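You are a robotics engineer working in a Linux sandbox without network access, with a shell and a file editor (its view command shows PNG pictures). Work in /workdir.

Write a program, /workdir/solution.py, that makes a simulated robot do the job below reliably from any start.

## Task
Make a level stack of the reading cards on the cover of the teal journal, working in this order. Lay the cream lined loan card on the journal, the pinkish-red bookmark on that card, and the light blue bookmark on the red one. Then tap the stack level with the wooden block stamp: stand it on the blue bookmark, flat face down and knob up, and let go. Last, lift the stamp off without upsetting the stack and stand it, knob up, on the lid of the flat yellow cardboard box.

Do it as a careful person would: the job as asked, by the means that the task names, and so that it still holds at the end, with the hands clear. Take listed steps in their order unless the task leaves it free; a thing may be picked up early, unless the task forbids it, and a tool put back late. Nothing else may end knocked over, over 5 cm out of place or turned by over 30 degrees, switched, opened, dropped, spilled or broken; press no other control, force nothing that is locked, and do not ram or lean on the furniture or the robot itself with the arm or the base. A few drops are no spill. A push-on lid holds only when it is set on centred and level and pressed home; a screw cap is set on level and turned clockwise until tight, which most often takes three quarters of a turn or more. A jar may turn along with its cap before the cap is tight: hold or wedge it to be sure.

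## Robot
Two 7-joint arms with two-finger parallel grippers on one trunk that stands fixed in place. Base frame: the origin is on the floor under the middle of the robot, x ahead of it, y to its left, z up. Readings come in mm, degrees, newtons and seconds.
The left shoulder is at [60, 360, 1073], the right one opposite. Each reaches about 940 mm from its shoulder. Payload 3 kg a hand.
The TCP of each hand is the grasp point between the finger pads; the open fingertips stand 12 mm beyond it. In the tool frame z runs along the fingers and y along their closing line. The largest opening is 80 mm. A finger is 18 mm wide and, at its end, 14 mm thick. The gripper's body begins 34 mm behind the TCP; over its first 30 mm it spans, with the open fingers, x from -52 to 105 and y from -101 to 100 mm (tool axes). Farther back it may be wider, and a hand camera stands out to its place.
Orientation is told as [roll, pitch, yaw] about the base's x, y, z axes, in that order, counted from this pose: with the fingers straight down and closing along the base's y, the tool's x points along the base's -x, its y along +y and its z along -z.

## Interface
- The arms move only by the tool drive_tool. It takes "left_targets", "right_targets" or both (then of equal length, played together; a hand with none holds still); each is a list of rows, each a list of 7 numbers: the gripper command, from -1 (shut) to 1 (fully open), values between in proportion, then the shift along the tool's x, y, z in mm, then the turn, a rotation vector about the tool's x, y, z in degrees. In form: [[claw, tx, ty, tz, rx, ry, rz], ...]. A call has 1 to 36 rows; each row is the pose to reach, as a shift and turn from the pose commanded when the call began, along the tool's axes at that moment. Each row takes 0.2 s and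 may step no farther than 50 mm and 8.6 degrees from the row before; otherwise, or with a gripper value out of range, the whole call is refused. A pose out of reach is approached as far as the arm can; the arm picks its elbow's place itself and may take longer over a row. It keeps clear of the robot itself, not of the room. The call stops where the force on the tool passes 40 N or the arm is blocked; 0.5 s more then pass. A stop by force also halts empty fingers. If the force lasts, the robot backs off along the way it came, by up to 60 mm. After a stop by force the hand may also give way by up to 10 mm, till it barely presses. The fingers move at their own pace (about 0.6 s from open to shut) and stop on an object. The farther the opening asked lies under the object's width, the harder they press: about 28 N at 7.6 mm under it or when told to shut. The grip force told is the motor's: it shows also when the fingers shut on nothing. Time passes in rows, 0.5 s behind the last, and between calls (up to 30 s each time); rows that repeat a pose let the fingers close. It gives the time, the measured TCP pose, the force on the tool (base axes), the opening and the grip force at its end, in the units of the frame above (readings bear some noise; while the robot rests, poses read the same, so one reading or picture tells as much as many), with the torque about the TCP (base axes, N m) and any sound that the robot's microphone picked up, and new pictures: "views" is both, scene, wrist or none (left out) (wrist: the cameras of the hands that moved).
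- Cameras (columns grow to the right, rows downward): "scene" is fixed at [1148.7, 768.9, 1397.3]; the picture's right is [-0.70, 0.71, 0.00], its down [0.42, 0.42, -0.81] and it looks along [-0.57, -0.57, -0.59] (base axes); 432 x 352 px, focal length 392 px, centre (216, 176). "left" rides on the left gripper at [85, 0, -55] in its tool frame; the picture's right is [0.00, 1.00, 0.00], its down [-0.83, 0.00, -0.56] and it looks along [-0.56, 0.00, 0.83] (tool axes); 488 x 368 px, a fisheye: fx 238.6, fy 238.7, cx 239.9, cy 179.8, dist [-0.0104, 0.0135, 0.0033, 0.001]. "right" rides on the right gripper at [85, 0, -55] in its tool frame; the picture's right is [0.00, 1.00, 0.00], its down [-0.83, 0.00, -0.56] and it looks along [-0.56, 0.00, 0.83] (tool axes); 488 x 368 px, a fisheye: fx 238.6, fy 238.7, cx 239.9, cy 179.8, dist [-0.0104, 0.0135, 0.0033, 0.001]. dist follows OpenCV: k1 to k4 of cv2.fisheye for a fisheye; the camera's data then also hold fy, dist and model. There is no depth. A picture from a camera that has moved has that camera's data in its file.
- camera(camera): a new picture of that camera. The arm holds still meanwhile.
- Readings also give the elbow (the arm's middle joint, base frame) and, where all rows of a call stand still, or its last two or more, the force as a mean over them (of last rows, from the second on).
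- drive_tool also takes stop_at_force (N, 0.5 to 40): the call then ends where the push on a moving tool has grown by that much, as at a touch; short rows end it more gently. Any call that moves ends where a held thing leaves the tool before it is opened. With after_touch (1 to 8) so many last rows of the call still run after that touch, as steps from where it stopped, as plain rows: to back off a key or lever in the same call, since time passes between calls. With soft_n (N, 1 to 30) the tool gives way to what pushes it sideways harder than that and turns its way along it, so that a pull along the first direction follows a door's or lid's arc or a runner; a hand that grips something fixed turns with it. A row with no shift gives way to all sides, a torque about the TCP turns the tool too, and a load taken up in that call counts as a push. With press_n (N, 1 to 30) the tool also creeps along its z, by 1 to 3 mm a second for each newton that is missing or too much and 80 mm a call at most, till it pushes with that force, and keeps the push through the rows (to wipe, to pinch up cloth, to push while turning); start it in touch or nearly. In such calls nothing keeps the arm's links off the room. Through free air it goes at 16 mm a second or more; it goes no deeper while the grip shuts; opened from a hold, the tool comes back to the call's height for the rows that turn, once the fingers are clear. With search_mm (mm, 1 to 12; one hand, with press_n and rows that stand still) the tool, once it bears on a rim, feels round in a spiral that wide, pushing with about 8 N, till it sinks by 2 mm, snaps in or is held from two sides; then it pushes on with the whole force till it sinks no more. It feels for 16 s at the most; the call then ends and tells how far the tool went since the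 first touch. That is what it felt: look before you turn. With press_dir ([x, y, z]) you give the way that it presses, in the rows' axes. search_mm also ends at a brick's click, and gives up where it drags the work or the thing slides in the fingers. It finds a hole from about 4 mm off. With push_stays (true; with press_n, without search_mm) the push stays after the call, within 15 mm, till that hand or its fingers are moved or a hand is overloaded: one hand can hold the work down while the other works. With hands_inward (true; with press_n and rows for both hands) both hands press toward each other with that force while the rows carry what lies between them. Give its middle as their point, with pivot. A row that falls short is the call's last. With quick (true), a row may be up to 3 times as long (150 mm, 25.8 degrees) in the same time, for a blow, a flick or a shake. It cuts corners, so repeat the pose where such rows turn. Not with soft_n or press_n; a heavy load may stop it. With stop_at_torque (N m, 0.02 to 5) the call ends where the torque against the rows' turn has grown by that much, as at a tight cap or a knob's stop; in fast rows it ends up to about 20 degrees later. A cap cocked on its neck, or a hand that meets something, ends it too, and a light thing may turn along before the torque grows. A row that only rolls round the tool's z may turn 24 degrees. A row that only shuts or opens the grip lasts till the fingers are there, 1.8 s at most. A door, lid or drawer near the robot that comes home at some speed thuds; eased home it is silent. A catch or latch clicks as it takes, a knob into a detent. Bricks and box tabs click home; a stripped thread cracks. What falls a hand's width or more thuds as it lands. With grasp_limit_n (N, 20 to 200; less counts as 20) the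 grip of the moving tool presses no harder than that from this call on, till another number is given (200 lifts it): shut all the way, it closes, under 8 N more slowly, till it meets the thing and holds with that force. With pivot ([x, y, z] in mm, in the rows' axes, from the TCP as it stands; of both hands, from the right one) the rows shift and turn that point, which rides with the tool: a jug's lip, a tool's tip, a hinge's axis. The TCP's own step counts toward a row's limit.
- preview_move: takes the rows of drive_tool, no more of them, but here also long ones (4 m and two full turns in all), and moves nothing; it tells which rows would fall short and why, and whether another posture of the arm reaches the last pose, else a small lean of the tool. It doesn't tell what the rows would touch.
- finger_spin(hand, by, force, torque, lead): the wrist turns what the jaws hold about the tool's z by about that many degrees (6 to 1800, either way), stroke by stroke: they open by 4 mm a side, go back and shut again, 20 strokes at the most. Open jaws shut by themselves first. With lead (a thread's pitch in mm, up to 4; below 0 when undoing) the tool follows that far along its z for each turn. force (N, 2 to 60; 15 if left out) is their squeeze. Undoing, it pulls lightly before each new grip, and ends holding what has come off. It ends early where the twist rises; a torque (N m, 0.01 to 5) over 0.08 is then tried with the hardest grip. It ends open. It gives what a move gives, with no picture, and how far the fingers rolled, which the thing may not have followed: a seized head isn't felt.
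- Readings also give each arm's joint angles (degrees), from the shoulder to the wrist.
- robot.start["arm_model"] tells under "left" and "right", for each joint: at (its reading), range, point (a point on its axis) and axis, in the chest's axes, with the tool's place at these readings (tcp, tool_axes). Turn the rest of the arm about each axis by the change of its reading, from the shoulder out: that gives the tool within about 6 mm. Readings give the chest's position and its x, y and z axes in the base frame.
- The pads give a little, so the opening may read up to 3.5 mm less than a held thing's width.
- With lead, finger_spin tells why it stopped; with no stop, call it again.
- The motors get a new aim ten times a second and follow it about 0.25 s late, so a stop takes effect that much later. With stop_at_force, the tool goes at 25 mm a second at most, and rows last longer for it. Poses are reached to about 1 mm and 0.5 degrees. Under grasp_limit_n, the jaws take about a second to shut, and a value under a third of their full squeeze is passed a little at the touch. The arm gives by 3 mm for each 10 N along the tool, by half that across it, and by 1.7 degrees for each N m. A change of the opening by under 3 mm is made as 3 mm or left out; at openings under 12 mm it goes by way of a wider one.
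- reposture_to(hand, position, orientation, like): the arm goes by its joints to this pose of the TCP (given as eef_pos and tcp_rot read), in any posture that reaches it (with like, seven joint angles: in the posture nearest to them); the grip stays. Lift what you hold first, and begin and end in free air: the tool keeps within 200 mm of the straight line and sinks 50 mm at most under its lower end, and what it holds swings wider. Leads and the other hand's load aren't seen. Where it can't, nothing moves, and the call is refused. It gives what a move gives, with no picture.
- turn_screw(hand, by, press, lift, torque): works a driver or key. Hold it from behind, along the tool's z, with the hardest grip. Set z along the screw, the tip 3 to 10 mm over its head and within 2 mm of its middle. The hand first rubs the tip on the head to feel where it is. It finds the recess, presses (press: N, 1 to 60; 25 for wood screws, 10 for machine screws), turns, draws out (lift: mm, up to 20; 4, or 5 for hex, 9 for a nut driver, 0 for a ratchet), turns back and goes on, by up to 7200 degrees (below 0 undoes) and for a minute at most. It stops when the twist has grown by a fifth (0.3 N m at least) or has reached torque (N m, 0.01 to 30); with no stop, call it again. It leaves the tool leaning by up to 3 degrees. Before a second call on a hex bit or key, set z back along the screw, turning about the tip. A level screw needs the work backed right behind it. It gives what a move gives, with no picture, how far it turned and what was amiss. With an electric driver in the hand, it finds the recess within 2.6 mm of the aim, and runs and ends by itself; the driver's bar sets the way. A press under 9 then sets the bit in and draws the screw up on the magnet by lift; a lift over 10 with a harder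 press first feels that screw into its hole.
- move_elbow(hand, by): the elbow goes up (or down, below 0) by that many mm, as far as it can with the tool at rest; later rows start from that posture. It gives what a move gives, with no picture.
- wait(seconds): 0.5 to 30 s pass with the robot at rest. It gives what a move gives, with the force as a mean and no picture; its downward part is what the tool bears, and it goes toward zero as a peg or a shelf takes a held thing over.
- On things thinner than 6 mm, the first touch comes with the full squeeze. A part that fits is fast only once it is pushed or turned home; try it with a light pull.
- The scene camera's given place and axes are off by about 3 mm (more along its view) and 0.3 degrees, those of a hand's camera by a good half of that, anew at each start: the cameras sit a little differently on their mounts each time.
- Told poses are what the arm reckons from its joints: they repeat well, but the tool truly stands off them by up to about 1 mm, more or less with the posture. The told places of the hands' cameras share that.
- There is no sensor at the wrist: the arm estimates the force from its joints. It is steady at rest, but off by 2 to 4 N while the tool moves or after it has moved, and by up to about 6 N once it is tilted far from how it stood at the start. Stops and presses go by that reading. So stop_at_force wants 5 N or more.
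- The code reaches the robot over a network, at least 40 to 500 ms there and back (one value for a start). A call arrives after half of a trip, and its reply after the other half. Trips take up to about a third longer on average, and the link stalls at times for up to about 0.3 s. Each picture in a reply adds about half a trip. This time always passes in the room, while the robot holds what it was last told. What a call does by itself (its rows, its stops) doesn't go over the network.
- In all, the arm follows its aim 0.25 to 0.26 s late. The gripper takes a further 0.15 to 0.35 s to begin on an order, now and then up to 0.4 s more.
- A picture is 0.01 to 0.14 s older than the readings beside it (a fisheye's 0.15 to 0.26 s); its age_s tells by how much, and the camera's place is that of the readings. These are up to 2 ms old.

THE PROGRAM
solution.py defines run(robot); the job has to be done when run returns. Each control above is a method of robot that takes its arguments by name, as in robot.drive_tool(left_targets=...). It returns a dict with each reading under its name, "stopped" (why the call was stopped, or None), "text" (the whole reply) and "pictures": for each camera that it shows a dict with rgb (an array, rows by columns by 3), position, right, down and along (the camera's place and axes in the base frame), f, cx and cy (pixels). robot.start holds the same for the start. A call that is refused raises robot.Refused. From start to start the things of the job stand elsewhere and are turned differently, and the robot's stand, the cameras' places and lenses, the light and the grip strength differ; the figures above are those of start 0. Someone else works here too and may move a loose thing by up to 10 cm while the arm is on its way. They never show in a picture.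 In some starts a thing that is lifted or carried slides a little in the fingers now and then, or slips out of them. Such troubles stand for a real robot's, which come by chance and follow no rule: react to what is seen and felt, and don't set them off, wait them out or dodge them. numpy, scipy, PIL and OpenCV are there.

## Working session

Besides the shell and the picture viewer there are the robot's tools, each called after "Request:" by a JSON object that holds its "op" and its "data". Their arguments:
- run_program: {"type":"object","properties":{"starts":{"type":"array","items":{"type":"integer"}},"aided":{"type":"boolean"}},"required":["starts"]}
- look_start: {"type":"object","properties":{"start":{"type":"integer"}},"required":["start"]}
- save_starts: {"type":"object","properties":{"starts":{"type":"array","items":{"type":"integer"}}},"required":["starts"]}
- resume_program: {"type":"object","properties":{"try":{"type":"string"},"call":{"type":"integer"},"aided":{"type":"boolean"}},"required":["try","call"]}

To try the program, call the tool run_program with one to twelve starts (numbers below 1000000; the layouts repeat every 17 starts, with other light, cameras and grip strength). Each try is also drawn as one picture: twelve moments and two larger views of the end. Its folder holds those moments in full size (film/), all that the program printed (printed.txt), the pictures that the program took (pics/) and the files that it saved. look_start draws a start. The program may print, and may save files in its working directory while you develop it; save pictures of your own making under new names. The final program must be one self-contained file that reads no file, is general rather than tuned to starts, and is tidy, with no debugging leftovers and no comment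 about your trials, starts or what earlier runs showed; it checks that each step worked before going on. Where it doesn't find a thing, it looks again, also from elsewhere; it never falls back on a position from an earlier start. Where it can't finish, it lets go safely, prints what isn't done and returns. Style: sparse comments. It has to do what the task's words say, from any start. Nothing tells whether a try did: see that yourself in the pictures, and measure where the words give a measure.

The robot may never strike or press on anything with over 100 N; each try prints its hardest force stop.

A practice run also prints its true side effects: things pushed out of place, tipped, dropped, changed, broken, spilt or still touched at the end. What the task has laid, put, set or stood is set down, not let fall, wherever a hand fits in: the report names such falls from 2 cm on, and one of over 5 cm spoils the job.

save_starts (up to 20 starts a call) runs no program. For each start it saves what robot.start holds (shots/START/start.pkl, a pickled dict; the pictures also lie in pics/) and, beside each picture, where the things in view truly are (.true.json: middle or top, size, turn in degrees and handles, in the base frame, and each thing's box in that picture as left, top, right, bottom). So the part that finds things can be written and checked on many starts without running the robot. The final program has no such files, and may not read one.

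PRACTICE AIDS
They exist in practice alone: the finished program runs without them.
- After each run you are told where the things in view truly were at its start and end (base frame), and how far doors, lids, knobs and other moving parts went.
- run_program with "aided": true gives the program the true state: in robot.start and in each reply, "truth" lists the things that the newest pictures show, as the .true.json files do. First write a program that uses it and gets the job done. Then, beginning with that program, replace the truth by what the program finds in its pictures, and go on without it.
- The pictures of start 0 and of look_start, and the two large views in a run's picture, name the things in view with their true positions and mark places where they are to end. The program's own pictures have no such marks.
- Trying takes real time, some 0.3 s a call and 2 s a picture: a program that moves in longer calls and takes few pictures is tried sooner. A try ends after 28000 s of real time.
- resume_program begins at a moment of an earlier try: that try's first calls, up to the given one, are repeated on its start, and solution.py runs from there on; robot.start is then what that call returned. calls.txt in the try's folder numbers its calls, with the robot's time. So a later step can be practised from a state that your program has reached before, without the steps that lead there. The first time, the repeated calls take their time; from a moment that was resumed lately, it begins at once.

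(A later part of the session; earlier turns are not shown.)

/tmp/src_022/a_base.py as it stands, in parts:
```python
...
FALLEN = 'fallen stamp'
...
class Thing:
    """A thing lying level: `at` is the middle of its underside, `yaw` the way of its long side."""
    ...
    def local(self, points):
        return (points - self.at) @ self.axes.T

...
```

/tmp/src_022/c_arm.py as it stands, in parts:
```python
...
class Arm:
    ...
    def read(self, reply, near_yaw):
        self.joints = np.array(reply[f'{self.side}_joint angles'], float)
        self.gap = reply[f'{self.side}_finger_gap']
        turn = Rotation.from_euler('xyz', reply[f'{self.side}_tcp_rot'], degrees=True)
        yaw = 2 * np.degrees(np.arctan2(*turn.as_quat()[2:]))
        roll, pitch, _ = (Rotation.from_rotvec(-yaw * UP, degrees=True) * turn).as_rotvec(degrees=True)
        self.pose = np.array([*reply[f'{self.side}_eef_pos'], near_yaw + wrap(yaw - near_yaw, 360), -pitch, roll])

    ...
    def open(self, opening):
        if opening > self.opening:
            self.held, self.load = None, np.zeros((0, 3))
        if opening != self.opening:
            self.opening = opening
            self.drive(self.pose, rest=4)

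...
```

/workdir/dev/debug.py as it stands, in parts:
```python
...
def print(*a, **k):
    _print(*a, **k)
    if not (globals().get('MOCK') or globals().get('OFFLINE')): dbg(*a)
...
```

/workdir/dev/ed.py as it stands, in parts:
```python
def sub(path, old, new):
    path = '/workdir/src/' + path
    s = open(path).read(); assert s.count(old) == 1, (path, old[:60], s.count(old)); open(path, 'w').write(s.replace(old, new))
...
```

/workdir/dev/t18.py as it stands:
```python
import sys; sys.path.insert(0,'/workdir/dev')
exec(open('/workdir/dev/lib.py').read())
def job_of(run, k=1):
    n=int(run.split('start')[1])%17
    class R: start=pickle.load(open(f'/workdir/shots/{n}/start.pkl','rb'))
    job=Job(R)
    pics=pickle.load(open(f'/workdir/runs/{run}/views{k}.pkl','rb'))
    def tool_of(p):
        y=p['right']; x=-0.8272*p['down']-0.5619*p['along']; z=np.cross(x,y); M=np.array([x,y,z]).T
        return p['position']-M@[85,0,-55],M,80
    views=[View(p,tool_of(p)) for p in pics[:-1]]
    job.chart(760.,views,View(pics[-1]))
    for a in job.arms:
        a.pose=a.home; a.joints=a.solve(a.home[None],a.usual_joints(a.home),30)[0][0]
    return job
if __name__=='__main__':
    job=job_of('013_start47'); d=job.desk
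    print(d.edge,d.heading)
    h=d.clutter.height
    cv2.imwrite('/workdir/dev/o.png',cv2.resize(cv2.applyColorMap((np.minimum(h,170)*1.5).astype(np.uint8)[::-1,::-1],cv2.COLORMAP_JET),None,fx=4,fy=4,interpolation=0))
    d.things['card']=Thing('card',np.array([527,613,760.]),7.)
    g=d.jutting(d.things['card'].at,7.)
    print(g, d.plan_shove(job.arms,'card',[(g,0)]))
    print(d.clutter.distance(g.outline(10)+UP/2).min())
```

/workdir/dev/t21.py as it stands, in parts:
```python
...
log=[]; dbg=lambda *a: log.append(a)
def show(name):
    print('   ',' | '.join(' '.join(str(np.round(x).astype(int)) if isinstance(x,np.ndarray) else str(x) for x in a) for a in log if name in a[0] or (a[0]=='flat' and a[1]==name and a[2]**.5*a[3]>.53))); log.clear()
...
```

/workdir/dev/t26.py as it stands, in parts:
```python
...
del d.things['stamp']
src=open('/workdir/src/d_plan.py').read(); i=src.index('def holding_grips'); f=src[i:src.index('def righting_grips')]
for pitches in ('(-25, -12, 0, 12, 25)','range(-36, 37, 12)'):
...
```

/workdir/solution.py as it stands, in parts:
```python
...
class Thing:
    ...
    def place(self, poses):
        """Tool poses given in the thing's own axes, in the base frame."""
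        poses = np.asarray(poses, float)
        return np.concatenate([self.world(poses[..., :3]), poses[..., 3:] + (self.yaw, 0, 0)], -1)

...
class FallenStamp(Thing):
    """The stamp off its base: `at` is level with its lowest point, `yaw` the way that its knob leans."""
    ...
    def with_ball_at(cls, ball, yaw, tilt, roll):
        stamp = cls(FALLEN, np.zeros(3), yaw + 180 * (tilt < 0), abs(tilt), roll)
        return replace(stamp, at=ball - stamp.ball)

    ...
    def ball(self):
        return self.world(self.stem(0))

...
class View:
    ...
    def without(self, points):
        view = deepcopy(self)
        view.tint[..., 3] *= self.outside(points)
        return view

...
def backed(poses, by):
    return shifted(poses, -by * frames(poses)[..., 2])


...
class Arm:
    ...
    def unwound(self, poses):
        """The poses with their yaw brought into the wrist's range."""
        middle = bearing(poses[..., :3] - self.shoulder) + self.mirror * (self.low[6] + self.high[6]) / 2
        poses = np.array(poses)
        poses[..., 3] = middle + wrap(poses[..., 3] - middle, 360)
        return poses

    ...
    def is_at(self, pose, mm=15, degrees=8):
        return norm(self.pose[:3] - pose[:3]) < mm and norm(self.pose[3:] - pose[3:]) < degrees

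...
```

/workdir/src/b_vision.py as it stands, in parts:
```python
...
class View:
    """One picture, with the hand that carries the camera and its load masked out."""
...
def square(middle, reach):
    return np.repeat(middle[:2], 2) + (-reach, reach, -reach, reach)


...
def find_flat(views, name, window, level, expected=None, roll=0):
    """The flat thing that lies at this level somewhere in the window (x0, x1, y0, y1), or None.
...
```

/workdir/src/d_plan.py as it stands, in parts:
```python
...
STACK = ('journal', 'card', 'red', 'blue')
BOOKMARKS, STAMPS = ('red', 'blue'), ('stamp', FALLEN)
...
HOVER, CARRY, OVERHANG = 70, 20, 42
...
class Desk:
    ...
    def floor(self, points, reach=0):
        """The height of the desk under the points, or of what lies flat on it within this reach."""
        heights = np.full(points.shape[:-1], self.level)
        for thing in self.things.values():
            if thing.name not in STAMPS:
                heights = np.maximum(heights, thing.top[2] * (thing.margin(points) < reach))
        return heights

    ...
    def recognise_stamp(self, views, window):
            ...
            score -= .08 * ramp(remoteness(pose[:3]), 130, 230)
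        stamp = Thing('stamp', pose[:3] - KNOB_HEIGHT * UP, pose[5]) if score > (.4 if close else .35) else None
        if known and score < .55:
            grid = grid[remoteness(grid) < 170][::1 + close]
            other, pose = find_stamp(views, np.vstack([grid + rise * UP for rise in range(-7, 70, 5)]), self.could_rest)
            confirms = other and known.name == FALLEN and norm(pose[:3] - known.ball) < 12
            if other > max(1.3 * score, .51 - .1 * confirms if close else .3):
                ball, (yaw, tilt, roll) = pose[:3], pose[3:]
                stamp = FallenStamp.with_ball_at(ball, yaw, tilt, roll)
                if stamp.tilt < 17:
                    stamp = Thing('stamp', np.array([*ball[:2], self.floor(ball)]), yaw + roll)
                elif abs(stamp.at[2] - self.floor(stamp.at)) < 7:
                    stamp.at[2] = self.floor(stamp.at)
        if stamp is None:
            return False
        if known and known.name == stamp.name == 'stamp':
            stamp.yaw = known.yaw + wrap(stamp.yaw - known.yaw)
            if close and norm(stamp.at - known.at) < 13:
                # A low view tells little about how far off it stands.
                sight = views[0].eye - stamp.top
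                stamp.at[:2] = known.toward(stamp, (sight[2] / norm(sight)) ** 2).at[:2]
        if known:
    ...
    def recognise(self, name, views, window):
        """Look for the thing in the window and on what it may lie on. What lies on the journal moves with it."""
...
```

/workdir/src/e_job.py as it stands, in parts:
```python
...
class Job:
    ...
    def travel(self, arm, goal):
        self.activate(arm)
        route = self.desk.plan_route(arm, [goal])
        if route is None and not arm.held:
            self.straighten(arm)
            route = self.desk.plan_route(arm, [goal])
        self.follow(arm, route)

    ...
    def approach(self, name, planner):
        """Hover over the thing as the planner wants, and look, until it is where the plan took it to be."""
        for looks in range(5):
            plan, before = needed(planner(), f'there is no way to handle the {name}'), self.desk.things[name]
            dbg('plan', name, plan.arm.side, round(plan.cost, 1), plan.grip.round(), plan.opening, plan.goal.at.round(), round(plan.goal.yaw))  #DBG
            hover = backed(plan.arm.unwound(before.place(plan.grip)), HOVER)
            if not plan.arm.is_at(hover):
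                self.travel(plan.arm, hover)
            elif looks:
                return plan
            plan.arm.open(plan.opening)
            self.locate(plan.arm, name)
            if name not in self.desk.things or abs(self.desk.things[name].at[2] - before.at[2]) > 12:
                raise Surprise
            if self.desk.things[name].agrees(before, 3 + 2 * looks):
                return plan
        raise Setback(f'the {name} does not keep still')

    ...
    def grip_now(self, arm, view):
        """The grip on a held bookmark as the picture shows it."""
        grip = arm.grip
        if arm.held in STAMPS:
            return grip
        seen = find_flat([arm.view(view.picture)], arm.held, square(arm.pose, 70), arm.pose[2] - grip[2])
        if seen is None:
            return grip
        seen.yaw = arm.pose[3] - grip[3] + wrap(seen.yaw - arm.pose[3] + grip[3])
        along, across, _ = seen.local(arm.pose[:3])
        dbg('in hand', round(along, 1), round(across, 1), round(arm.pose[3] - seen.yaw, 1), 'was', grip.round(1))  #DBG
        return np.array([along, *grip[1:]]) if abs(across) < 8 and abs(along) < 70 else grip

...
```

View /workdir/dev/o.png

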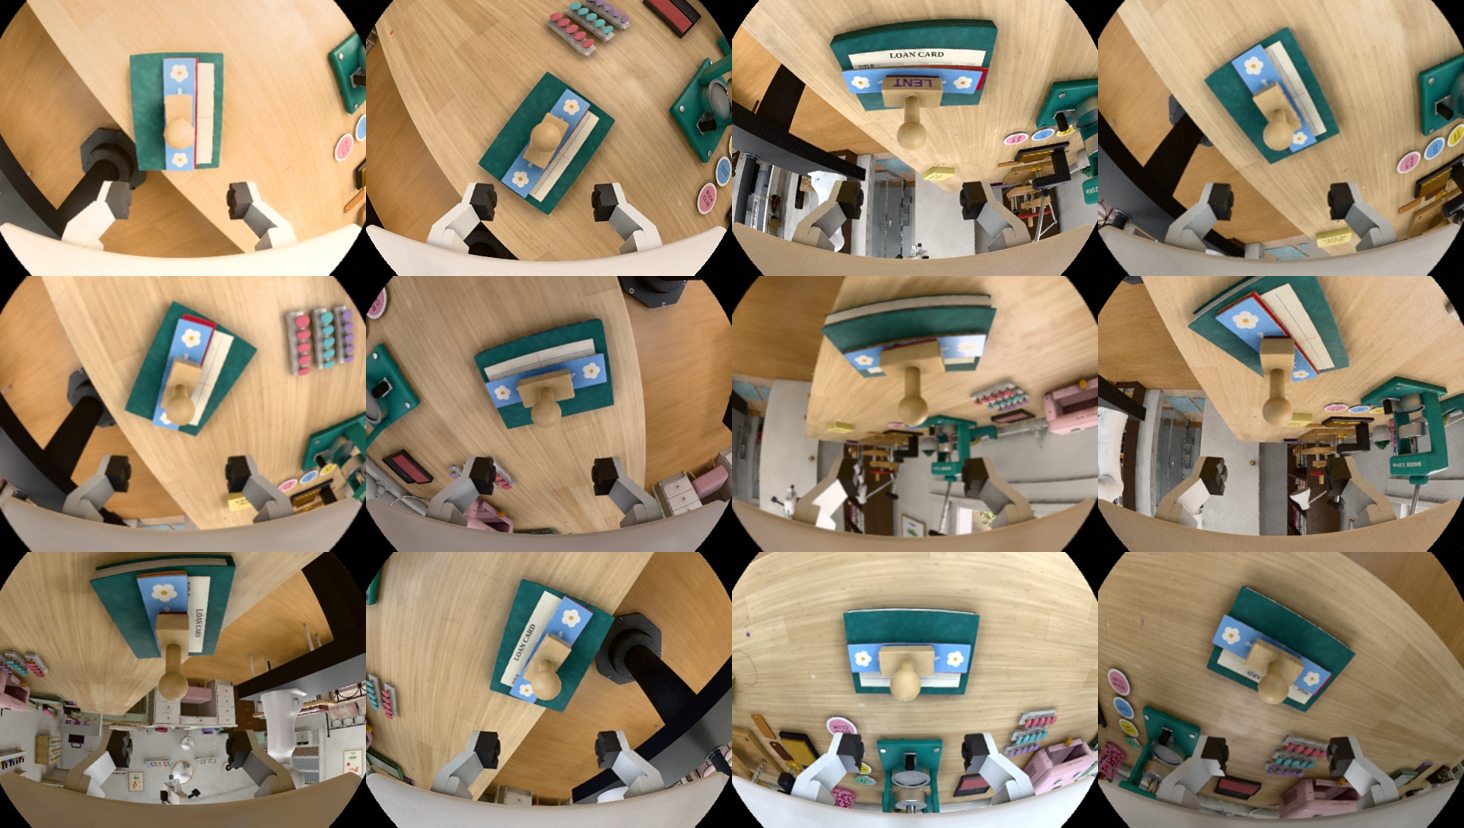

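Request:
{"op": "run_program", "data": {"starts": [107,108,109,110,111]}}

```text
start 107: the program ran to its end; ended at 822 s after 332 calls; force stops 0; side effects: none; picture: runs/023_start107/film.png
truly, at the start (base frame, mm): loan card middle [582.0, 425.0, 760.0], turned -46.0 degrees; hand-bound journal middle [577.0, 189.0, 769.0], turned -175.0 degrees; wooden bookmark middle [608.0, -41.0, 761.0], turned 169.0 degrees; wooden bookmark middle [577.0, -162.0, 761.0], turned 172.0 degrees; rubber stamp middle [813.0, 109.0, 796.0], turned -79.0 degrees; book plate box middle [731.0, -477.0, 771.0], turned 128.0 degrees; tag embosser lever middle [868.0, -197.0, 979.0], turned to -0.0 degrees (shut 0.0, open 70.0); press-on nail set middle [792.0, 303.0, 771.0], turned -90.0 degrees; press-on nail set middle [837.0, 303.0, 771.0], turned -86.0 degrees; tag embosser ram middle [883.0, -197.0, 824.0], slid to -0.0 (shut -1.0, open 30.0); leather tag middle [824.0, -292.0, 762.0], turned -90.0 degrees; badge press lever middle [901.0, 53.0, 1064.0], turned to -0.0 degrees (shut 0.0, open 70.0); press-on nail set middle [882.0, 303.0, 771.0], turned -82.0 degrees; badge middle [803.0, -67.0, 763.0], turned -90.0 degrees; badge press ram middle [922.0, 53.0, 853.0], slid to -0.0 (shut -1.0, open 34.0); badge middle [871.0, -67.0, 763.0], turned -81.0 degrees
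truly, at the end (base frame, mm): loan card middle [577.0, 194.0, 778.0], turned -85.0 degrees; hand-bound journal middle [577.0, 189.0, 769.0], turned -175.0 degrees; wooden bookmark middle [577.0, 192.0, 780.0], turned 94.0 degrees; wooden bookmark middle [575.0, 189.0, 783.0], turned 94.0 degrees; rubber stamp middle [732.0, -478.0, 818.0], turned -141.0 degrees; book plate box middle [732.0, -477.0, 771.0], turned 128.0 degrees
truly, parts that move: tag embosser lever turns from 0 (shut) to 70 (open) degrees: -0 at the start, -0 to -0 on the way, -0 at the end; tag embosser ram slides from -1 (shut) to 30 (open) mm: -0 at the start, -0 to -0 on the way, -0 at the end; badge press lever turns from 0 (shut) to 70 (open) degrees: -0 at the start, -0 to -0 on the way, -0 at the end; badge press ram slides from -1 (shut) to 34 (open) mm: -0 at the start, -0 to -0 on the way, -0 at the end; badge press die slide slides from 0 (shut) to 65 (open) mm: 0 at the start, 0 to 0 on the way, 0 at the end; nail lamp 60 second button slides from 0 (shut) to 3 (open) mm: -0 at the start, -0 to -0 on the way, -0 at the end; nail lamp 30 second button slides from 0 (shut) to 3 (open) mm: -0 at the start, -0 to -0 on the way, -0 at the end; book press hand wheel turns from 0 (shut) to 1080 (open) degrees: 0 at the start, 0 to 0 on the way, 0 at the end

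start 108: the program ran to its end; ended at 591 s after 282 calls; force stops 0; side effects: none; picture: runs/023_start108/film.png
truly, at the start (base frame, mm): loan card middle [672.0, 365.0, 760.0], turned -28.0 degrees; hand-bound journal middle [784.0, 87.0, 769.0], turned 92.0 degrees; wooden bookmark middle [706.0, -89.0, 761.0], turned 60.0 degrees; wooden bookmark middle [613.0, -189.0, 761.0], turned 178.0 degrees; rubber stamp middle [939.0, 163.0, 796.0], turned 145.0 degrees; book plate box middle [753.0, -336.0, 771.0], turned -12.0 degrees; tag embosser lever middle [921.0, -232.0, 979.0], turned to -0.0 degrees (shut 0.0, open 70.0); press-on nail set middle [828.0, 264.0, 771.0], turned -88.0 degrees; press-on nail set middle [873.0, 266.0, 771.0], turned -84.0 degrees; tag embosser ram middle [936.0, -232.0, 824.0], slid to -0.0 (shut -1.0, open 30.0); badge middle [851.0, -105.0, 763.0], turned -88.0 degrees; leather tag middle [879.0, -329.0, 762.0], turned -88.0 degrees; press-on nail set middle [918.0, 268.0, 771.0], turned -80.0 degrees; badge press lever middle [945.0, 19.0, 1064.0], turned to -0.0 degrees (shut 0.0, open 70.0); badge middle [919.0, -102.0, 763.0], turned -79.0 degrees; badge press ram middle [967.0, 19.0, 853.0], slid to -0.0 (shut -1.0, open 34.0)
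truly, at the end (base frame, mm): loan card middle [784.0, 88.0, 778.0], turned 2.0 degrees; hand-bound journal middle [785.0, 87.0, 769.0], turned 92.0 degrees; wooden bookmark middle [762.0, 85.0, 780.0], turned 3.0 degrees; wooden bookmark middle [757.0, 85.0, 783.0], turned -177.0 degrees; rubber stamp middle [754.0, -335.0, 818.0], turned 110.0 degrees; book plate box middle [753.0, -335.0, 771.0], turned -11.0 degrees
truly, parts that move: tag embosser lever turns from 0 (shut) to 70 (open) degrees: -0 at the start, -0 to -0 on the way, -0 at the end; tag embosser ram slides from -1 (shut) to 30 (open) mm: -0 at the start, -0 to -0 on the way, -0 at the end; badge press lever turns from 0 (shut) to 70 (open) degrees: -0 at the start, -0 to -0 on the way, -0 at the end; badge press ram slides from -1 (shut) to 34 (open) mm: -0 at the start, -0 to -0 on the way, -0 at the end; badge press die slide slides from 0 (shut) to 65 (open) mm: 0 at the start, 0 to 0 on the way, 0 at the end; nail lamp 60 second button slides from 0 (shut) to 3 (open) mm: -0 at the start, -0 to -0 on the way, -0 at the end; nail lamp 30 second button slides from 0 (shut) to 3 (open) mm: -0 at the start, -0 to -0 on the way, -0 at the end; book press hand wheel turns from 0 (shut) to 1080 (open) degrees: 0 at the start, 0 to 0 on the way, 0 at the end
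Setback: the red slipped from the fingers

start 109: the program ran to its end; ended at 341 s after 166 calls; force stops 0; side effects: none; picture: runs/023_start109/film.png
truly, at the start (base frame, mm): loan card middle [602.0, 357.0, 760.0], turned -145.0 degrees; hand-bound journal middle [632.0, 194.0, 769.0], turned -8.0 degrees; wooden bookmark middle [698.0, 17.0, 761.0], turned 90.0 degrees; wooden bookmark middle [719.0, -131.0, 761.0], turned -55.0 degrees; rubber stamp middle [803.0, 90.0, 796.0], turned 45.0 degrees; book plate box middle [714.0, -349.0, 771.0], turned 46.0 degrees; tag embosser lever middle [905.0, -181.0, 979.0], turned to -0.0 degrees (shut 0.0, open 70.0); press-on nail set middle [826.0, 319.0, 771.0], turned -89.0 degrees; badge middle [840.0, -51.0, 763.0], turned -89.0 degrees; leather tag middle [862.0, -276.0, 762.0], turned -89.0 degrees; tag embosser ram middle [921.0, -180.0, 824.0], slid to -0.0 (shut -1.0, open 30.0); press-on nail set middle [871.0, 319.0, 771.0], turned -85.0 degrees
truly, at the end (base frame, mm): loan card middle [633.0, 186.0, 778.0], turned -98.0 degrees; hand-bound journal middle [632.0, 194.0, 769.0], turned -8.0 degrees; wooden bookmark middle [633.0, 192.0, 780.0], turned 83.0 degrees; wooden bookmark middle [632.0, 189.0, 783.0], turned -97.0 degrees; rubber stamp middle [715.0, -351.0, 818.0], turned 104.0 degrees; book plate box middle [715.0, -350.0, 771.0], turned 46.0 degrees
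truly, parts that move: tag embosser lever turns from 0 (shut) to 70 (open) degrees: -0 at the start, -0 to -0 on the way, -0 at the end; tag embosser ram slides from -1 (shut) to 30 (open) mm: -0 at the start, -0 to -0 on the way, -0 at the end; badge press lever turns from 0 (shut) to 70 (open) degrees: -0 at the start, -0 to -0 on the way, -0 at the end; badge press ram slides from -1 (shut) to 34 (open) mm: -0 at the start, -0 to -0 on the way, -0 at the end; badge press die slide slides from 0 (shut) to 65 (open) mm: 0 at the start, 0 to 0 on the way, 0 at the end; nail lamp 60 second button slides from 0 (shut) to 3 (open) mm: -0 at the start, -0 to -0 on the way, -0 at the end; nail lamp 30 second button slides from 0 (shut) to 3 (open) mm: -0 at the start, -0 to -0 on the way, -0 at the end; book press hand wheel turns from 0 (shut) to 1080 (open) degrees: 0 at the start, 0 to 0 on the way, 0 at the end

start 110: the program ran to its end; ended at 327 s after 158 calls; force stops 0; side effects: none; picture: runs/023_start110/film.png
truly, at the start (base frame, mm): loan card middle [612.0, 364.0, 760.0], turned -21.0 degrees; hand-bound journal middle [661.0, 181.0, 769.0], turned -86.0 degrees; wooden bookmark middle [677.0, -33.0, 761.0], turned -60.0 degrees; wooden bookmark middle [680.0, -164.0, 761.0], turned -164.0 degrees; rubber stamp middle [815.0, 91.0, 796.0], turned -103.0 degrees; book plate box middle [723.0, -297.0, 771.0], turned -149.0 degrees; press-on nail set middle [809.0, 284.0, 771.0], turned -91.0 degrees; badge press lever middle [912.0, 32.0, 1064.0], turned to -0.0 degrees (shut 0.0, open 70.0); press-on nail set middle [854.0, 283.0, 771.0], turned -87.0 degrees; press-on nail set middle [899.0, 282.0, 771.0], turned -83.0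 degrees; badge press ram middle [934.0, 31.0, 853.0], slid to -0.0 (shut -1.0, open 34.0); tag embosser lever middle [873.0, -218.0, 979.0], turned to -0.0 degrees (shut 0.0, open 70.0); leather tag middle [826.0, -312.0, 762.0], turned -91.0 degrees; badge press die slide middle [927.0, 31.0, 787.0], slid to 0.0 (shut 0.0, open 65.0); badge middle [811.0, -86.0, 763.0], turned -91.0 degrees; tag embosser ram middle [888.0, -218.0, 824.0], slid to -0.0 (shut -1.0, open 30.0)
truly, at the end (base frame, mm): loan card middle [658.0, 180.0, 778.0], turned 4.0 degrees; hand-bound journal middle [661.0, 181.0, 769.0], turned -86.0 degrees; wooden bookmark middle [658.0, 181.0, 780.0], turned 4.0 degrees; wooden bookmark middle [657.0, 180.0, 783.0], turned -176.0 degrees; rubber stamp middle [721.0, -297.0, 818.0], turned 152.0 degrees; book plate box middle [723.0, -297.0, 771.0], turned -149.0 degrees
truly, parts that move: badge press lever turns from 0 (shut) to 70 (open) degrees: -0 at the start, -0 to -0 on the way, -0 at the end; badge press ram slides from -1 (shut) to 34 (open) mm: -0 at the start, -0 to -0 on the way, -0 at the end; tag embosser lever turns from 0 (shut) to 70 (open) degrees: -0 at the start, -0 to -0 on the way, -0 at the end; badge press die slide slides from 0 (shut) to 65 (open) mm: 0 at the start, 0 to 0 on the way, 0 at the end; tag embosser ram slides from -1 (shut) to 30 (open) mm: -0 at the start, -0 to -0 on the way, -0 at the end; nail lamp 60 second button slides from 0 (shut) to 3 (open) mm: -0 at the start, -0 to -0 on the way, -0 at the end; nail lamp 30 second button slides from 0 (shut) to 3 (open) mm: -0 at the start, -0 to -0 on the way, -0 at the end; nail lamp tray slides from 0 (shut) to 120 (open) mm: 0 at the start, 0 to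 0 on the way, 0 at the end

start 111: the program ran to its end; ended at 305 s after 154 calls; force stops 0; side effects: none; picture: runs/023_start111/film.png
truly, at the start (base frame, mm): loan card middle [710.0, 400.0, 760.0], turned 50.0 degrees; hand-bound journal middle [691.0, -30.0, 769.0], turned 154.0 degrees; wooden bookmark middle [579.0, -28.0, 761.0], turned 84.0 degrees; wooden bookmark middle [622.0, -214.0, 761.0], turned -148.0 degrees; rubber stamp middle [738.0, 307.0, 796.0], turned 178.0 degrees; book plate box middle [626.0, -469.0, 771.0], turned 15.0 degrees; tag embosser lever middle [895.0, -282.0, 979.0], turned to -0.0 degrees (shut 0.0, open 70.0); leather tag middle [846.0, -375.0, 762.0], turned -92.0 degrees; tag embosser ram middle [910.0, -282.0, 824.0], slid to -0.0 (shut -1.0, open 30.0); badge middle [835.0, -149.0, 763.0], turned -92.0 degrees; leather tag middle [941.0, -378.0, 762.0], turned -87.0 degrees; badge middle [903.0, -152.0, 763.0], turned -83.0 degrees
truly, at the end (base frame, mm): loan card middle [692.0, -33.0, 778.0], turned -116.0 degrees; hand-bound journal middle [691.0, -30.0, 769.0], turned 154.0 degrees; wooden bookmark middle [691.0, -33.0, 780.0], turned 65.0 degrees; wooden bookmark middle [689.0, -33.0, 783.0], turned -117.0 degrees; rubber stamp middle [624.0, -469.0, 818.0], turned -114.0 degrees; book plate box middle [626.0, -469.0, 771.0], turned 15.0 degrees
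truly, parts that move: tag embosser lever turns from 0 (shut) to 70 (open) degrees: -0 at the start, -0 to -0 on the way, -0 at the end; tag embosser ram slides from -1 (shut) to 30 (open) mm: -0 at the start, -0 to -0 on the way, -0 at the end; badge press lever turns from 0 (shut) to 70 (open) degrees: -0 at the start, -0 to -0 on the way, -0 at the end; badge press ram slides from -1 (shut) to 34 (open) mm: -0 at the start, -0 to -0 on the way, -0 at the end; badge press die slide slides from 0 (shut) to 65 (open) mm: 0 at the start, 0 to 0 on the way, 0 at the end; nail lamp 60 second button slides from 0 (shut) to 3 (open) mm: -0 at the start, -0 to -0 on the way, -0 at the end; nail lamp 30 second button slides from 0 (shut) to 3 (open) mm: -0 at the start, -0 to -0 on the way, -0 at the end; book press hand wheel turns from 0 (shut) to 1080 (open) degrees: 0 at the start, 0 to 0 on the way, 0 at the end
```

```bash
cd /workdir; cat > dev/strip.py <<'E'
import sys,glob
from PIL import Image,ImageDraw
run,a,b=sys.argv[1],int(sys.argv[2]),int(sys.argv[3])
fs=[f for f in sorted(glob.glob(f'/workdir/runs/{run}/pics/*t.png'))]
print(len(fs),[int(f.split('/')[-1][:3]) for f in fs]); fs=fs[a:b]
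S=Image.new('RGB',(6*244,184*((len(fs)+5)//6)))
for k,f in enumerate(fs):
    i=Image.open(f).convert('RGB').resize((244,184)); ImageDraw.Draw(i).text((2,2),f.split('/')[-1][:5],fill=(255,255,0)); S.paste(i,(244*(k%6),184*(k//6)))
S.save(sys.argv[4] if len(sys.argv)>4 else '/workdir/dev/o.png')
E
python3 dev/strip.py 023_start107 12 48; python3 dev/strip.py 023_start108 26 50 dev/o2.png
```

```text
91 [0, 0, 2, 4, 7, 9, 12, 14, 16, 19, 21, 23, 35, 45, 49, 59, 71, 85, 89, 98, 106, 109, 118, 126, 130, 137, 144, 151, 155, 158, 162, 165, 169, 172, 176, 179, 183, 186, 189, 193, 196, 199, 203, 206, 209, 213, 216, 219, 223, 226, 229, 233, 236, 239, 243, 246, 249, 253, 256, 259, 262, 266, 269, 272, 276, 279, 282, 285, 289, 292, 295, 298, 302, 305, 308, 311, 315, 318, 321, 324, 327, 331, 334, 337, 340, 343, 347, 350, 366, 373, 377]
63 [0, 0, 2, 4, 7, 9, 12, 14, 16, 19, 21, 24, 38, 48, 52, 62, 63, 73, 87, 105, 106, 116, 119, 136, 139, 141, 143, 145, 147, 149, 152, 154, 156, 162, 171, 177, 181, 190, 192, 200, 201, 209, 212, 219, 220, 229, 231, 238, 239, 248, 250, 257, 260, 268, 276, 279, 282, 289, 296, 303, 310, 318, 322]
```

View /workdir/dev/o.png

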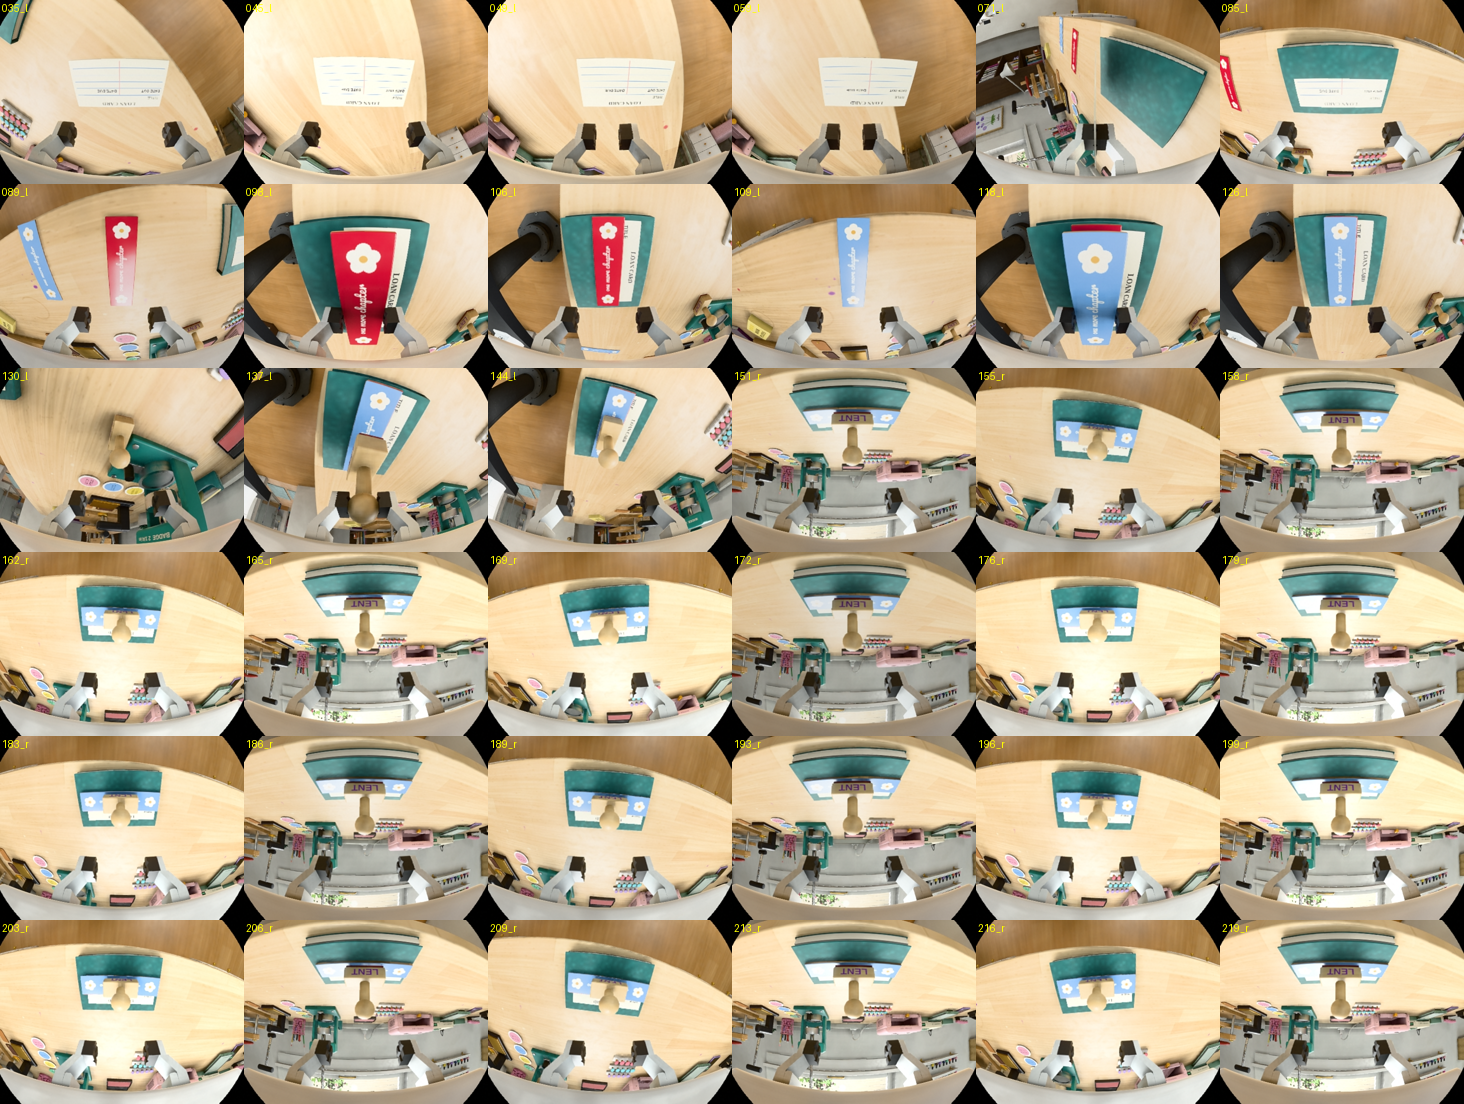

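View /workdir/dev/o2.png

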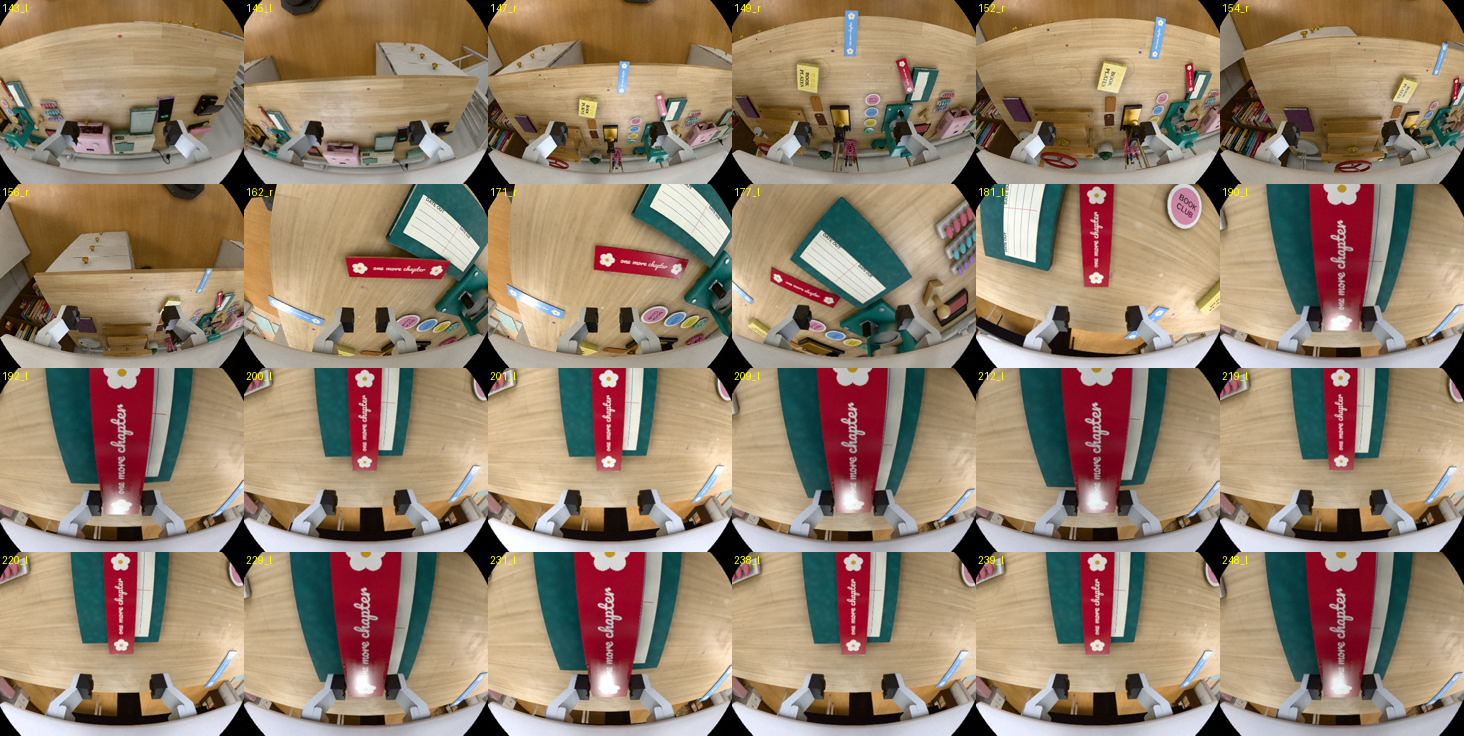

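```bash
cd /workdir && cat > dev/t28.py <<'E'
import sys; sys.argv=sys.argv[:1]
exec(open('/workdir/dev/t21.py').read()); import json
def pic(run,k,gap):
    f=glob.glob(f'/workdir/runs/{run}/pics/{k:03d}_*t.json')[0]; p=json.load(open(f)); p['rgb']=np.asarray(Image.open(f[:-4]+'png').convert('RGB'))
    for a in ('position','right','down','along'): p[a]=np.array(p[a])
    y=p['right']; x=-0.8272*p['down']-0.5619*p['along']; M=np.array([x,y,np.cross(x,y)]).T; at=p['position']-M@[85,0,-55]
    return View(p,(at,M,gap)),at
job=job_of('021_start90'); d=job.desk
for i in range(1,4): d.things[STACK[i]]=Thing(STACK[i],d.things[STACK[i-1]].top,d.things['journal'].yaw)
d.things['stamp']=Thing('stamp',d.things['blue'].top,d.things['blue'].yaw)
for k in (144,151,155,158,162,165):
    log.clear(); s=d.things.get('stamp') or d.things[FALLEN]; v,at=pic('023_start107',k,60)
    ok=d.recognise('stamp',[v],square(s.at,130)); s=d.things.get('stamp') or d.things[FALLEN]
    print(k,ok,v.eye.round(),s.name,s.at.round(),end=''); show('stamp')
for k in (190,209,229):
    log.clear(); v,at=pic('023_start108',k,35); t=find_flat([v],'red',square(at,70),at[2]-12); print(k,t and t.local(at).round(1))
E
OMP_NUM_THREADS=1 python3 dev/t28.py
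```

```text
144 True [535. 300. 944.] stamp [576. 188. 784.]    stamp 0.63 [573 191 844   0   0  94]
151 True [429. 178. 886.] fallen stamp [559. 188. 778.]    stamp 0.52 [571 191 844   0   0  94] | fallen stamp 0.68 [582 192 840  11  18 256]
155 True [504. 176. 973.] stamp [572. 191. 784.]    stamp 0.63 [572 191 844   0   0  94]
158 True [426. 178. 886.] fallen stamp [557. 190. 778.]    stamp 0.49 [570 191 844   0   0  94] | fallen stamp 0.68 [581 192 840   4  17  90]
162 True [497. 180. 978.] stamp [572. 191. 784.]    stamp 0.61 [572 191 844   0   0  94]
165 True [427. 183. 886.] fallen stamp [557. 189. 778.]    stamp 0.49 [571 191 844   0   0  94] | fallen stamp 0.67 [581 192 840   7  17  84]
190 [-67.2   1.3  12. ]
209 [-62.2   1.4  12. ]
229 [-83.7   1.4  12. ]
```

```bash
cd /workdir && python3 - <<'E'
import sys; sys.path.insert(0,'dev')
from ed import *
sub('d_plan.py',"""                stamp = FallenStamp.with_ball_at(ball, yaw, tilt, roll)
                if stamp.tilt < 17:
                    stamp = Thing('stamp', np.array([*ball[:2], self.floor(ball)]), yaw + roll)
                elif abs(stamp.at[2] - self.floor(stamp.at)) < 7:
                    stamp.at[2] = self.floor(stamp.at)
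""","""                if abs(tilt) < 17:
                    stamp = Thing('stamp', np.array([*ball[:2], self.floor(ball)]), yaw + roll)
                elif abs(tilt) > 30 or stamp is None:
                    stamp = FallenStamp.with_ball_at(ball, yaw, tilt, roll)
                    if abs(stamp.at[2] - self.floor(stamp.at)) < 7:
                        stamp.at[2] = self.floor(stamp.at)
""")
sub('e_job.py',"""            hover = backed(plan.arm.unwound(before.place(plan.grip)), HOVER)
            if not plan.arm.is_at(hover):
                self.travel(plan.arm, hover)
""","""            pose = plan.arm.unwound(before.place(plan.grip))
            if not plan.arm.is_at(backed(pose, HOVER)):
                self.travel(plan.arm, backed(pose, HOVER))
""")
sub('e_job.py',"""                raise Surprise
""","""                self.desk.mishaps.append(pose)
                raise Surprise
""")
sub('e_job.py','''        """The grip on a held bookmark as the picture shows it."""
        grip = arm.grip
        if arm.held in STAMPS:
''','''        """The grip on a held bookmark as the picture shows it. Glare can mislead this, so corrections do without."""
        grip = arm.grip
        if arm.held in STAMPS or self.corrections[self.done]:
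''')
E
OMP_NUM_THREADS=1 python3 dev/t28.py | head -6 | cut -c1-60; dev/build.sh && dev/all.sh -s 21 | sed -E 's/ pics.*\|.*\] *(Setback|Not done|$)/ \1/' | cut -c1-160 | tr '\n' ';'; dev/build.sh final; awk 'length>120' solution.py; cp -r src /tmp/src_024
```

```text
144 True [535. 300. 944.] stamp [576. 188. 784.]    stamp 0.
151 True [429. 178. 886.] stamp [576. 188. 784.]    stamp 0.
155 True [504. 176. 973.] stamp [574. 190. 784.]    stamp 0.
158 True [426. 178. 886.] stamp [573. 190. 784.]    stamp 0.
162 True [497. 180. 978.] stamp [572. 191. 784.]    stamp 0.
165 True [427. 183. 886.] stamp [572. 191. 784.]    stamp 0.
1739 solution.py
0 calls 182 ;1 calls 225 ;2 calls 351 ;3 calls 355 ;4 calls 373 ;5 calls 241 ;6 calls 301 ;7 calls 336 ;8 calls 304 ;9 calls 409 ;10 calls 238 ;11 calls 613 ;12 calls 279 ;13 calls 392 ;14 calls 207 ;15 calls 218 ;16 calls 289 ;1697 solution.py
```

Request:
{"op": "run_program", "data": {"starts": [107,108]}}

```text
start 107: the program ran to its end; ended at 411 s after 187 calls; force stops 0; side effects: none; picture: runs/024_start107/film.png
truly, at the start (base frame, mm): loan card middle [582.0, 425.0, 760.0], turned -46.0 degrees; hand-bound journal middle [577.0, 189.0, 769.0], turned -175.0 degrees; wooden bookmark middle [608.0, -41.0, 761.0], turned 169.0 degrees; wooden bookmark middle [577.0, -162.0, 761.0], turned 172.0 degrees; rubber stamp middle [813.0, 109.0, 796.0], turned -79.0 degrees; book plate box middle [731.0, -477.0, 771.0], turned 128.0 degrees; tag embosser lever middle [868.0, -197.0, 979.0], turned to -0.0 degrees (shut 0.0, open 70.0); press-on nail set middle [792.0, 303.0, 771.0], turned -90.0 degrees; press-on nail set middle [837.0, 303.0, 771.0], turned -86.0 degrees; tag embosser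 ram middle [883.0, -197.0, 824.0], slid to -0.0 (shut -1.0, open 30.0); leather tag middle [824.0, -292.0, 762.0], turned -90.0 degrees; badge press lever middle [901.0, 53.0, 1064.0], turned to -0.0 degrees (shut 0.0, open 70.0); press-on nail set middle [882.0, 303.0, 771.0], turned -82.0 degrees; badge middle [803.0, -67.0, 763.0], turned -90.0 degrees; badge press ram middle [922.0, 53.0, 853.0], slid to -0.0 (shut -1.0, open 34.0); badge middle [871.0, -67.0, 763.0], turned -81.0 degrees
truly, at the end (base frame, mm): loan card middle [575.0, 194.0, 778.0], turned -85.0 degrees; hand-bound journal middle [577.0, 189.0, 769.0], turned -175.0 degrees; wooden bookmark middle [574.0, 195.0, 780.0], turned -85.0 degrees; wooden bookmark middle [573.0, 196.0, 783.0], turned -85.0 degrees; rubber stamp middle [730.0, -476.0, 818.0], turned -141.0 degrees; book plate box middle [731.0, -477.0, 771.0], turned 128.0 degrees
truly, parts that move: tag embosser lever turns from 0 (shut) to 70 (open) degrees: -0 at the start, -0 to -0 on the way, -0 at the end; tag embosser ram slides from -1 (shut) to 30 (open) mm: -0 at the start, -0 to -0 on the way, -0 at the end; badge press lever turns from 0 (shut) to 70 (open) degrees: -0 at the start, -0 to -0 on the way, -0 at the end; badge press ram slides from -1 (shut) to 34 (open) mm: -0 at the start, -0 to -0 on the way, -0 at the end; badge press die slide slides from 0 (shut) to 65 (open) mm: 0 at the start, 0 to 0 on the way, 0 at the end; nail lamp 60 second button slides from 0 (shut) to 3 (open) mm: -0 at the start, -0 to -0 on the way, -0 at the end; nail lamp 30 second button slides from 0 (shut) to 3 (open) mm: -0 at the start, -0 to -0 on the way, -0 at the end; book press hand wheel turns from 0 (shut) to 1080 (open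) degrees: 0 at the start, 0 to 0 on the way, 0 at the end
Setback: the fingers met something beside the red

start 108: the program ran to its end; ended at 1187 s after 566 calls; force stops 0; side effects: none; picture: runs/024_start108/film.png
truly, at the start (base frame, mm): loan card middle [672.0, 365.0, 760.0], turned -28.0 degrees; hand-bound journal middle [784.0, 87.0, 769.0], turned 92.0 degrees; wooden bookmark middle [706.0, -89.0, 761.0], turned 60.0 degrees; wooden bookmark middle [613.0, -189.0, 761.0], turned 178.0 degrees; rubber stamp middle [939.0, 163.0, 796.0], turned 145.0 degrees; book plate box middle [753.0, -336.0, 771.0], turned -12.0 degrees; tag embosser lever middle [921.0, -232.0, 979.0], turned to -0.0 degrees (shut 0.0, open 70.0); press-on nail set middle [828.0, 264.0, 771.0], turned -88.0 degrees; press-on nail set middle [873.0, 266.0, 771.0], turned -84.0 degrees; tag embosser ram middle [936.0, -232.0, 824.0], slid to -0.0 (shut -1.0, open 30.0); badge middle [851.0, -105.0, 763.0], turned -88.0 degrees; leather tag middle [879.0, -329.0, 762.0], turned -88.0 degrees; press-on nail set middle [918.0, 268.0, 771.0], turned -80.0 degrees; badge press lever middle [945.0, 19.0, 1064.0], turned to -0.0 degrees (shut 0.0, open 70.0); badge middle [919.0, -102.0, 763.0], turned -79.0 degrees; badge press ram middle [967.0, 19.0, 853.0], slid to -0.0 (shut -1.0, open 34.0)
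truly, at the end (base frame, mm): loan card middle [785.0, 86.0, 778.0], turned 2.0 degrees; hand-bound journal middle [784.0, 87.0, 769.0], turned 92.0 degrees; wooden bookmark middle [786.0, 85.0, 780.0], turned -177.0 degrees; wooden bookmark middle [785.0, 85.0, 783.0], turned -177.0 degrees; rubber stamp middle [752.0, -337.0, 818.0], turned 109.0 degrees; book plate box middle [753.0, -336.0, 771.0], turned -12.0 degrees
truly, parts that move: tag embosser lever turns from 0 (shut) to 70 (open) degrees: -0 at the start, -0 to -0 on the way, -0 at the end; tag embosser ram slides from -1 (shut) to 30 (open) mm: -0 at the start, -0 to -0 on the way, -0 at the end; badge press lever turns from 0 (shut) to 70 (open) degrees: -0 at the start, -0 to -0 on the way, -0 at the end; badge press ram slides from -1 (shut) to 34 (open) mm: -0 at the start, -0 to -0 on the way, -0 at the end; badge press die slide slides from 0 (shut) to 65 (open) mm: 0 at the start, 0 to 0 on the way, 0 at the end; nail lamp 60 second button slides from 0 (shut) to 3 (open) mm: -0 at the start, -0 to -0 on the way, -0 at the end; nail lamp 30 second button slides from 0 (shut) to 3 (open) mm: -0 at the start, -0 to -0 on the way, -0 at the end; book press hand wheel turns from 0 (shut) to 1080 (open) degrees: 0 at the start, 0 to 0 on the way, 0 at the end
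Setback: the red slipped from the fingers
Setback: there is no way to handle the card
Setback: there is no way to handle the card
Setback: there is no way to handle the card
Setback: there is no way to handle the card
Setback: there is no way to handle the card
Setback: there is no way to handle the card
Setback: there is no way to handle the card
Setback: there is no way to handle the card
Setback: there is no way to handle the card
Setback: there is no way to handle the card
Setback: there is no way to handle the card
Setback: there is no way to handle the card
Setback: there is no way to handle the card
Setback: the red slipped from the fingers
```

```bash
cd /workdir; python3 dev/strip.py 024_start108 18 30 | cut -c1-330
```

```text
195 [0, 0, 2, 4, 7, 9, 12, 14, 16, 19, 21, 23, 38, 48, 52, 62, 65, 74, 88, 107, 108, 117, 121, 138, 140, 142, 144, 147, 149, 151, 153, 155, 157, 161, 163, 165, 167, 169, 171, 173, 176, 178, 180, 184, 186, 188, 190, 192, 195, 198, 200, 202, 204, 208, 211, 213, 215, 217, 219, 221, 223, 225, 228, 231, 234, 236, 238, 240, 242, 244, 
```

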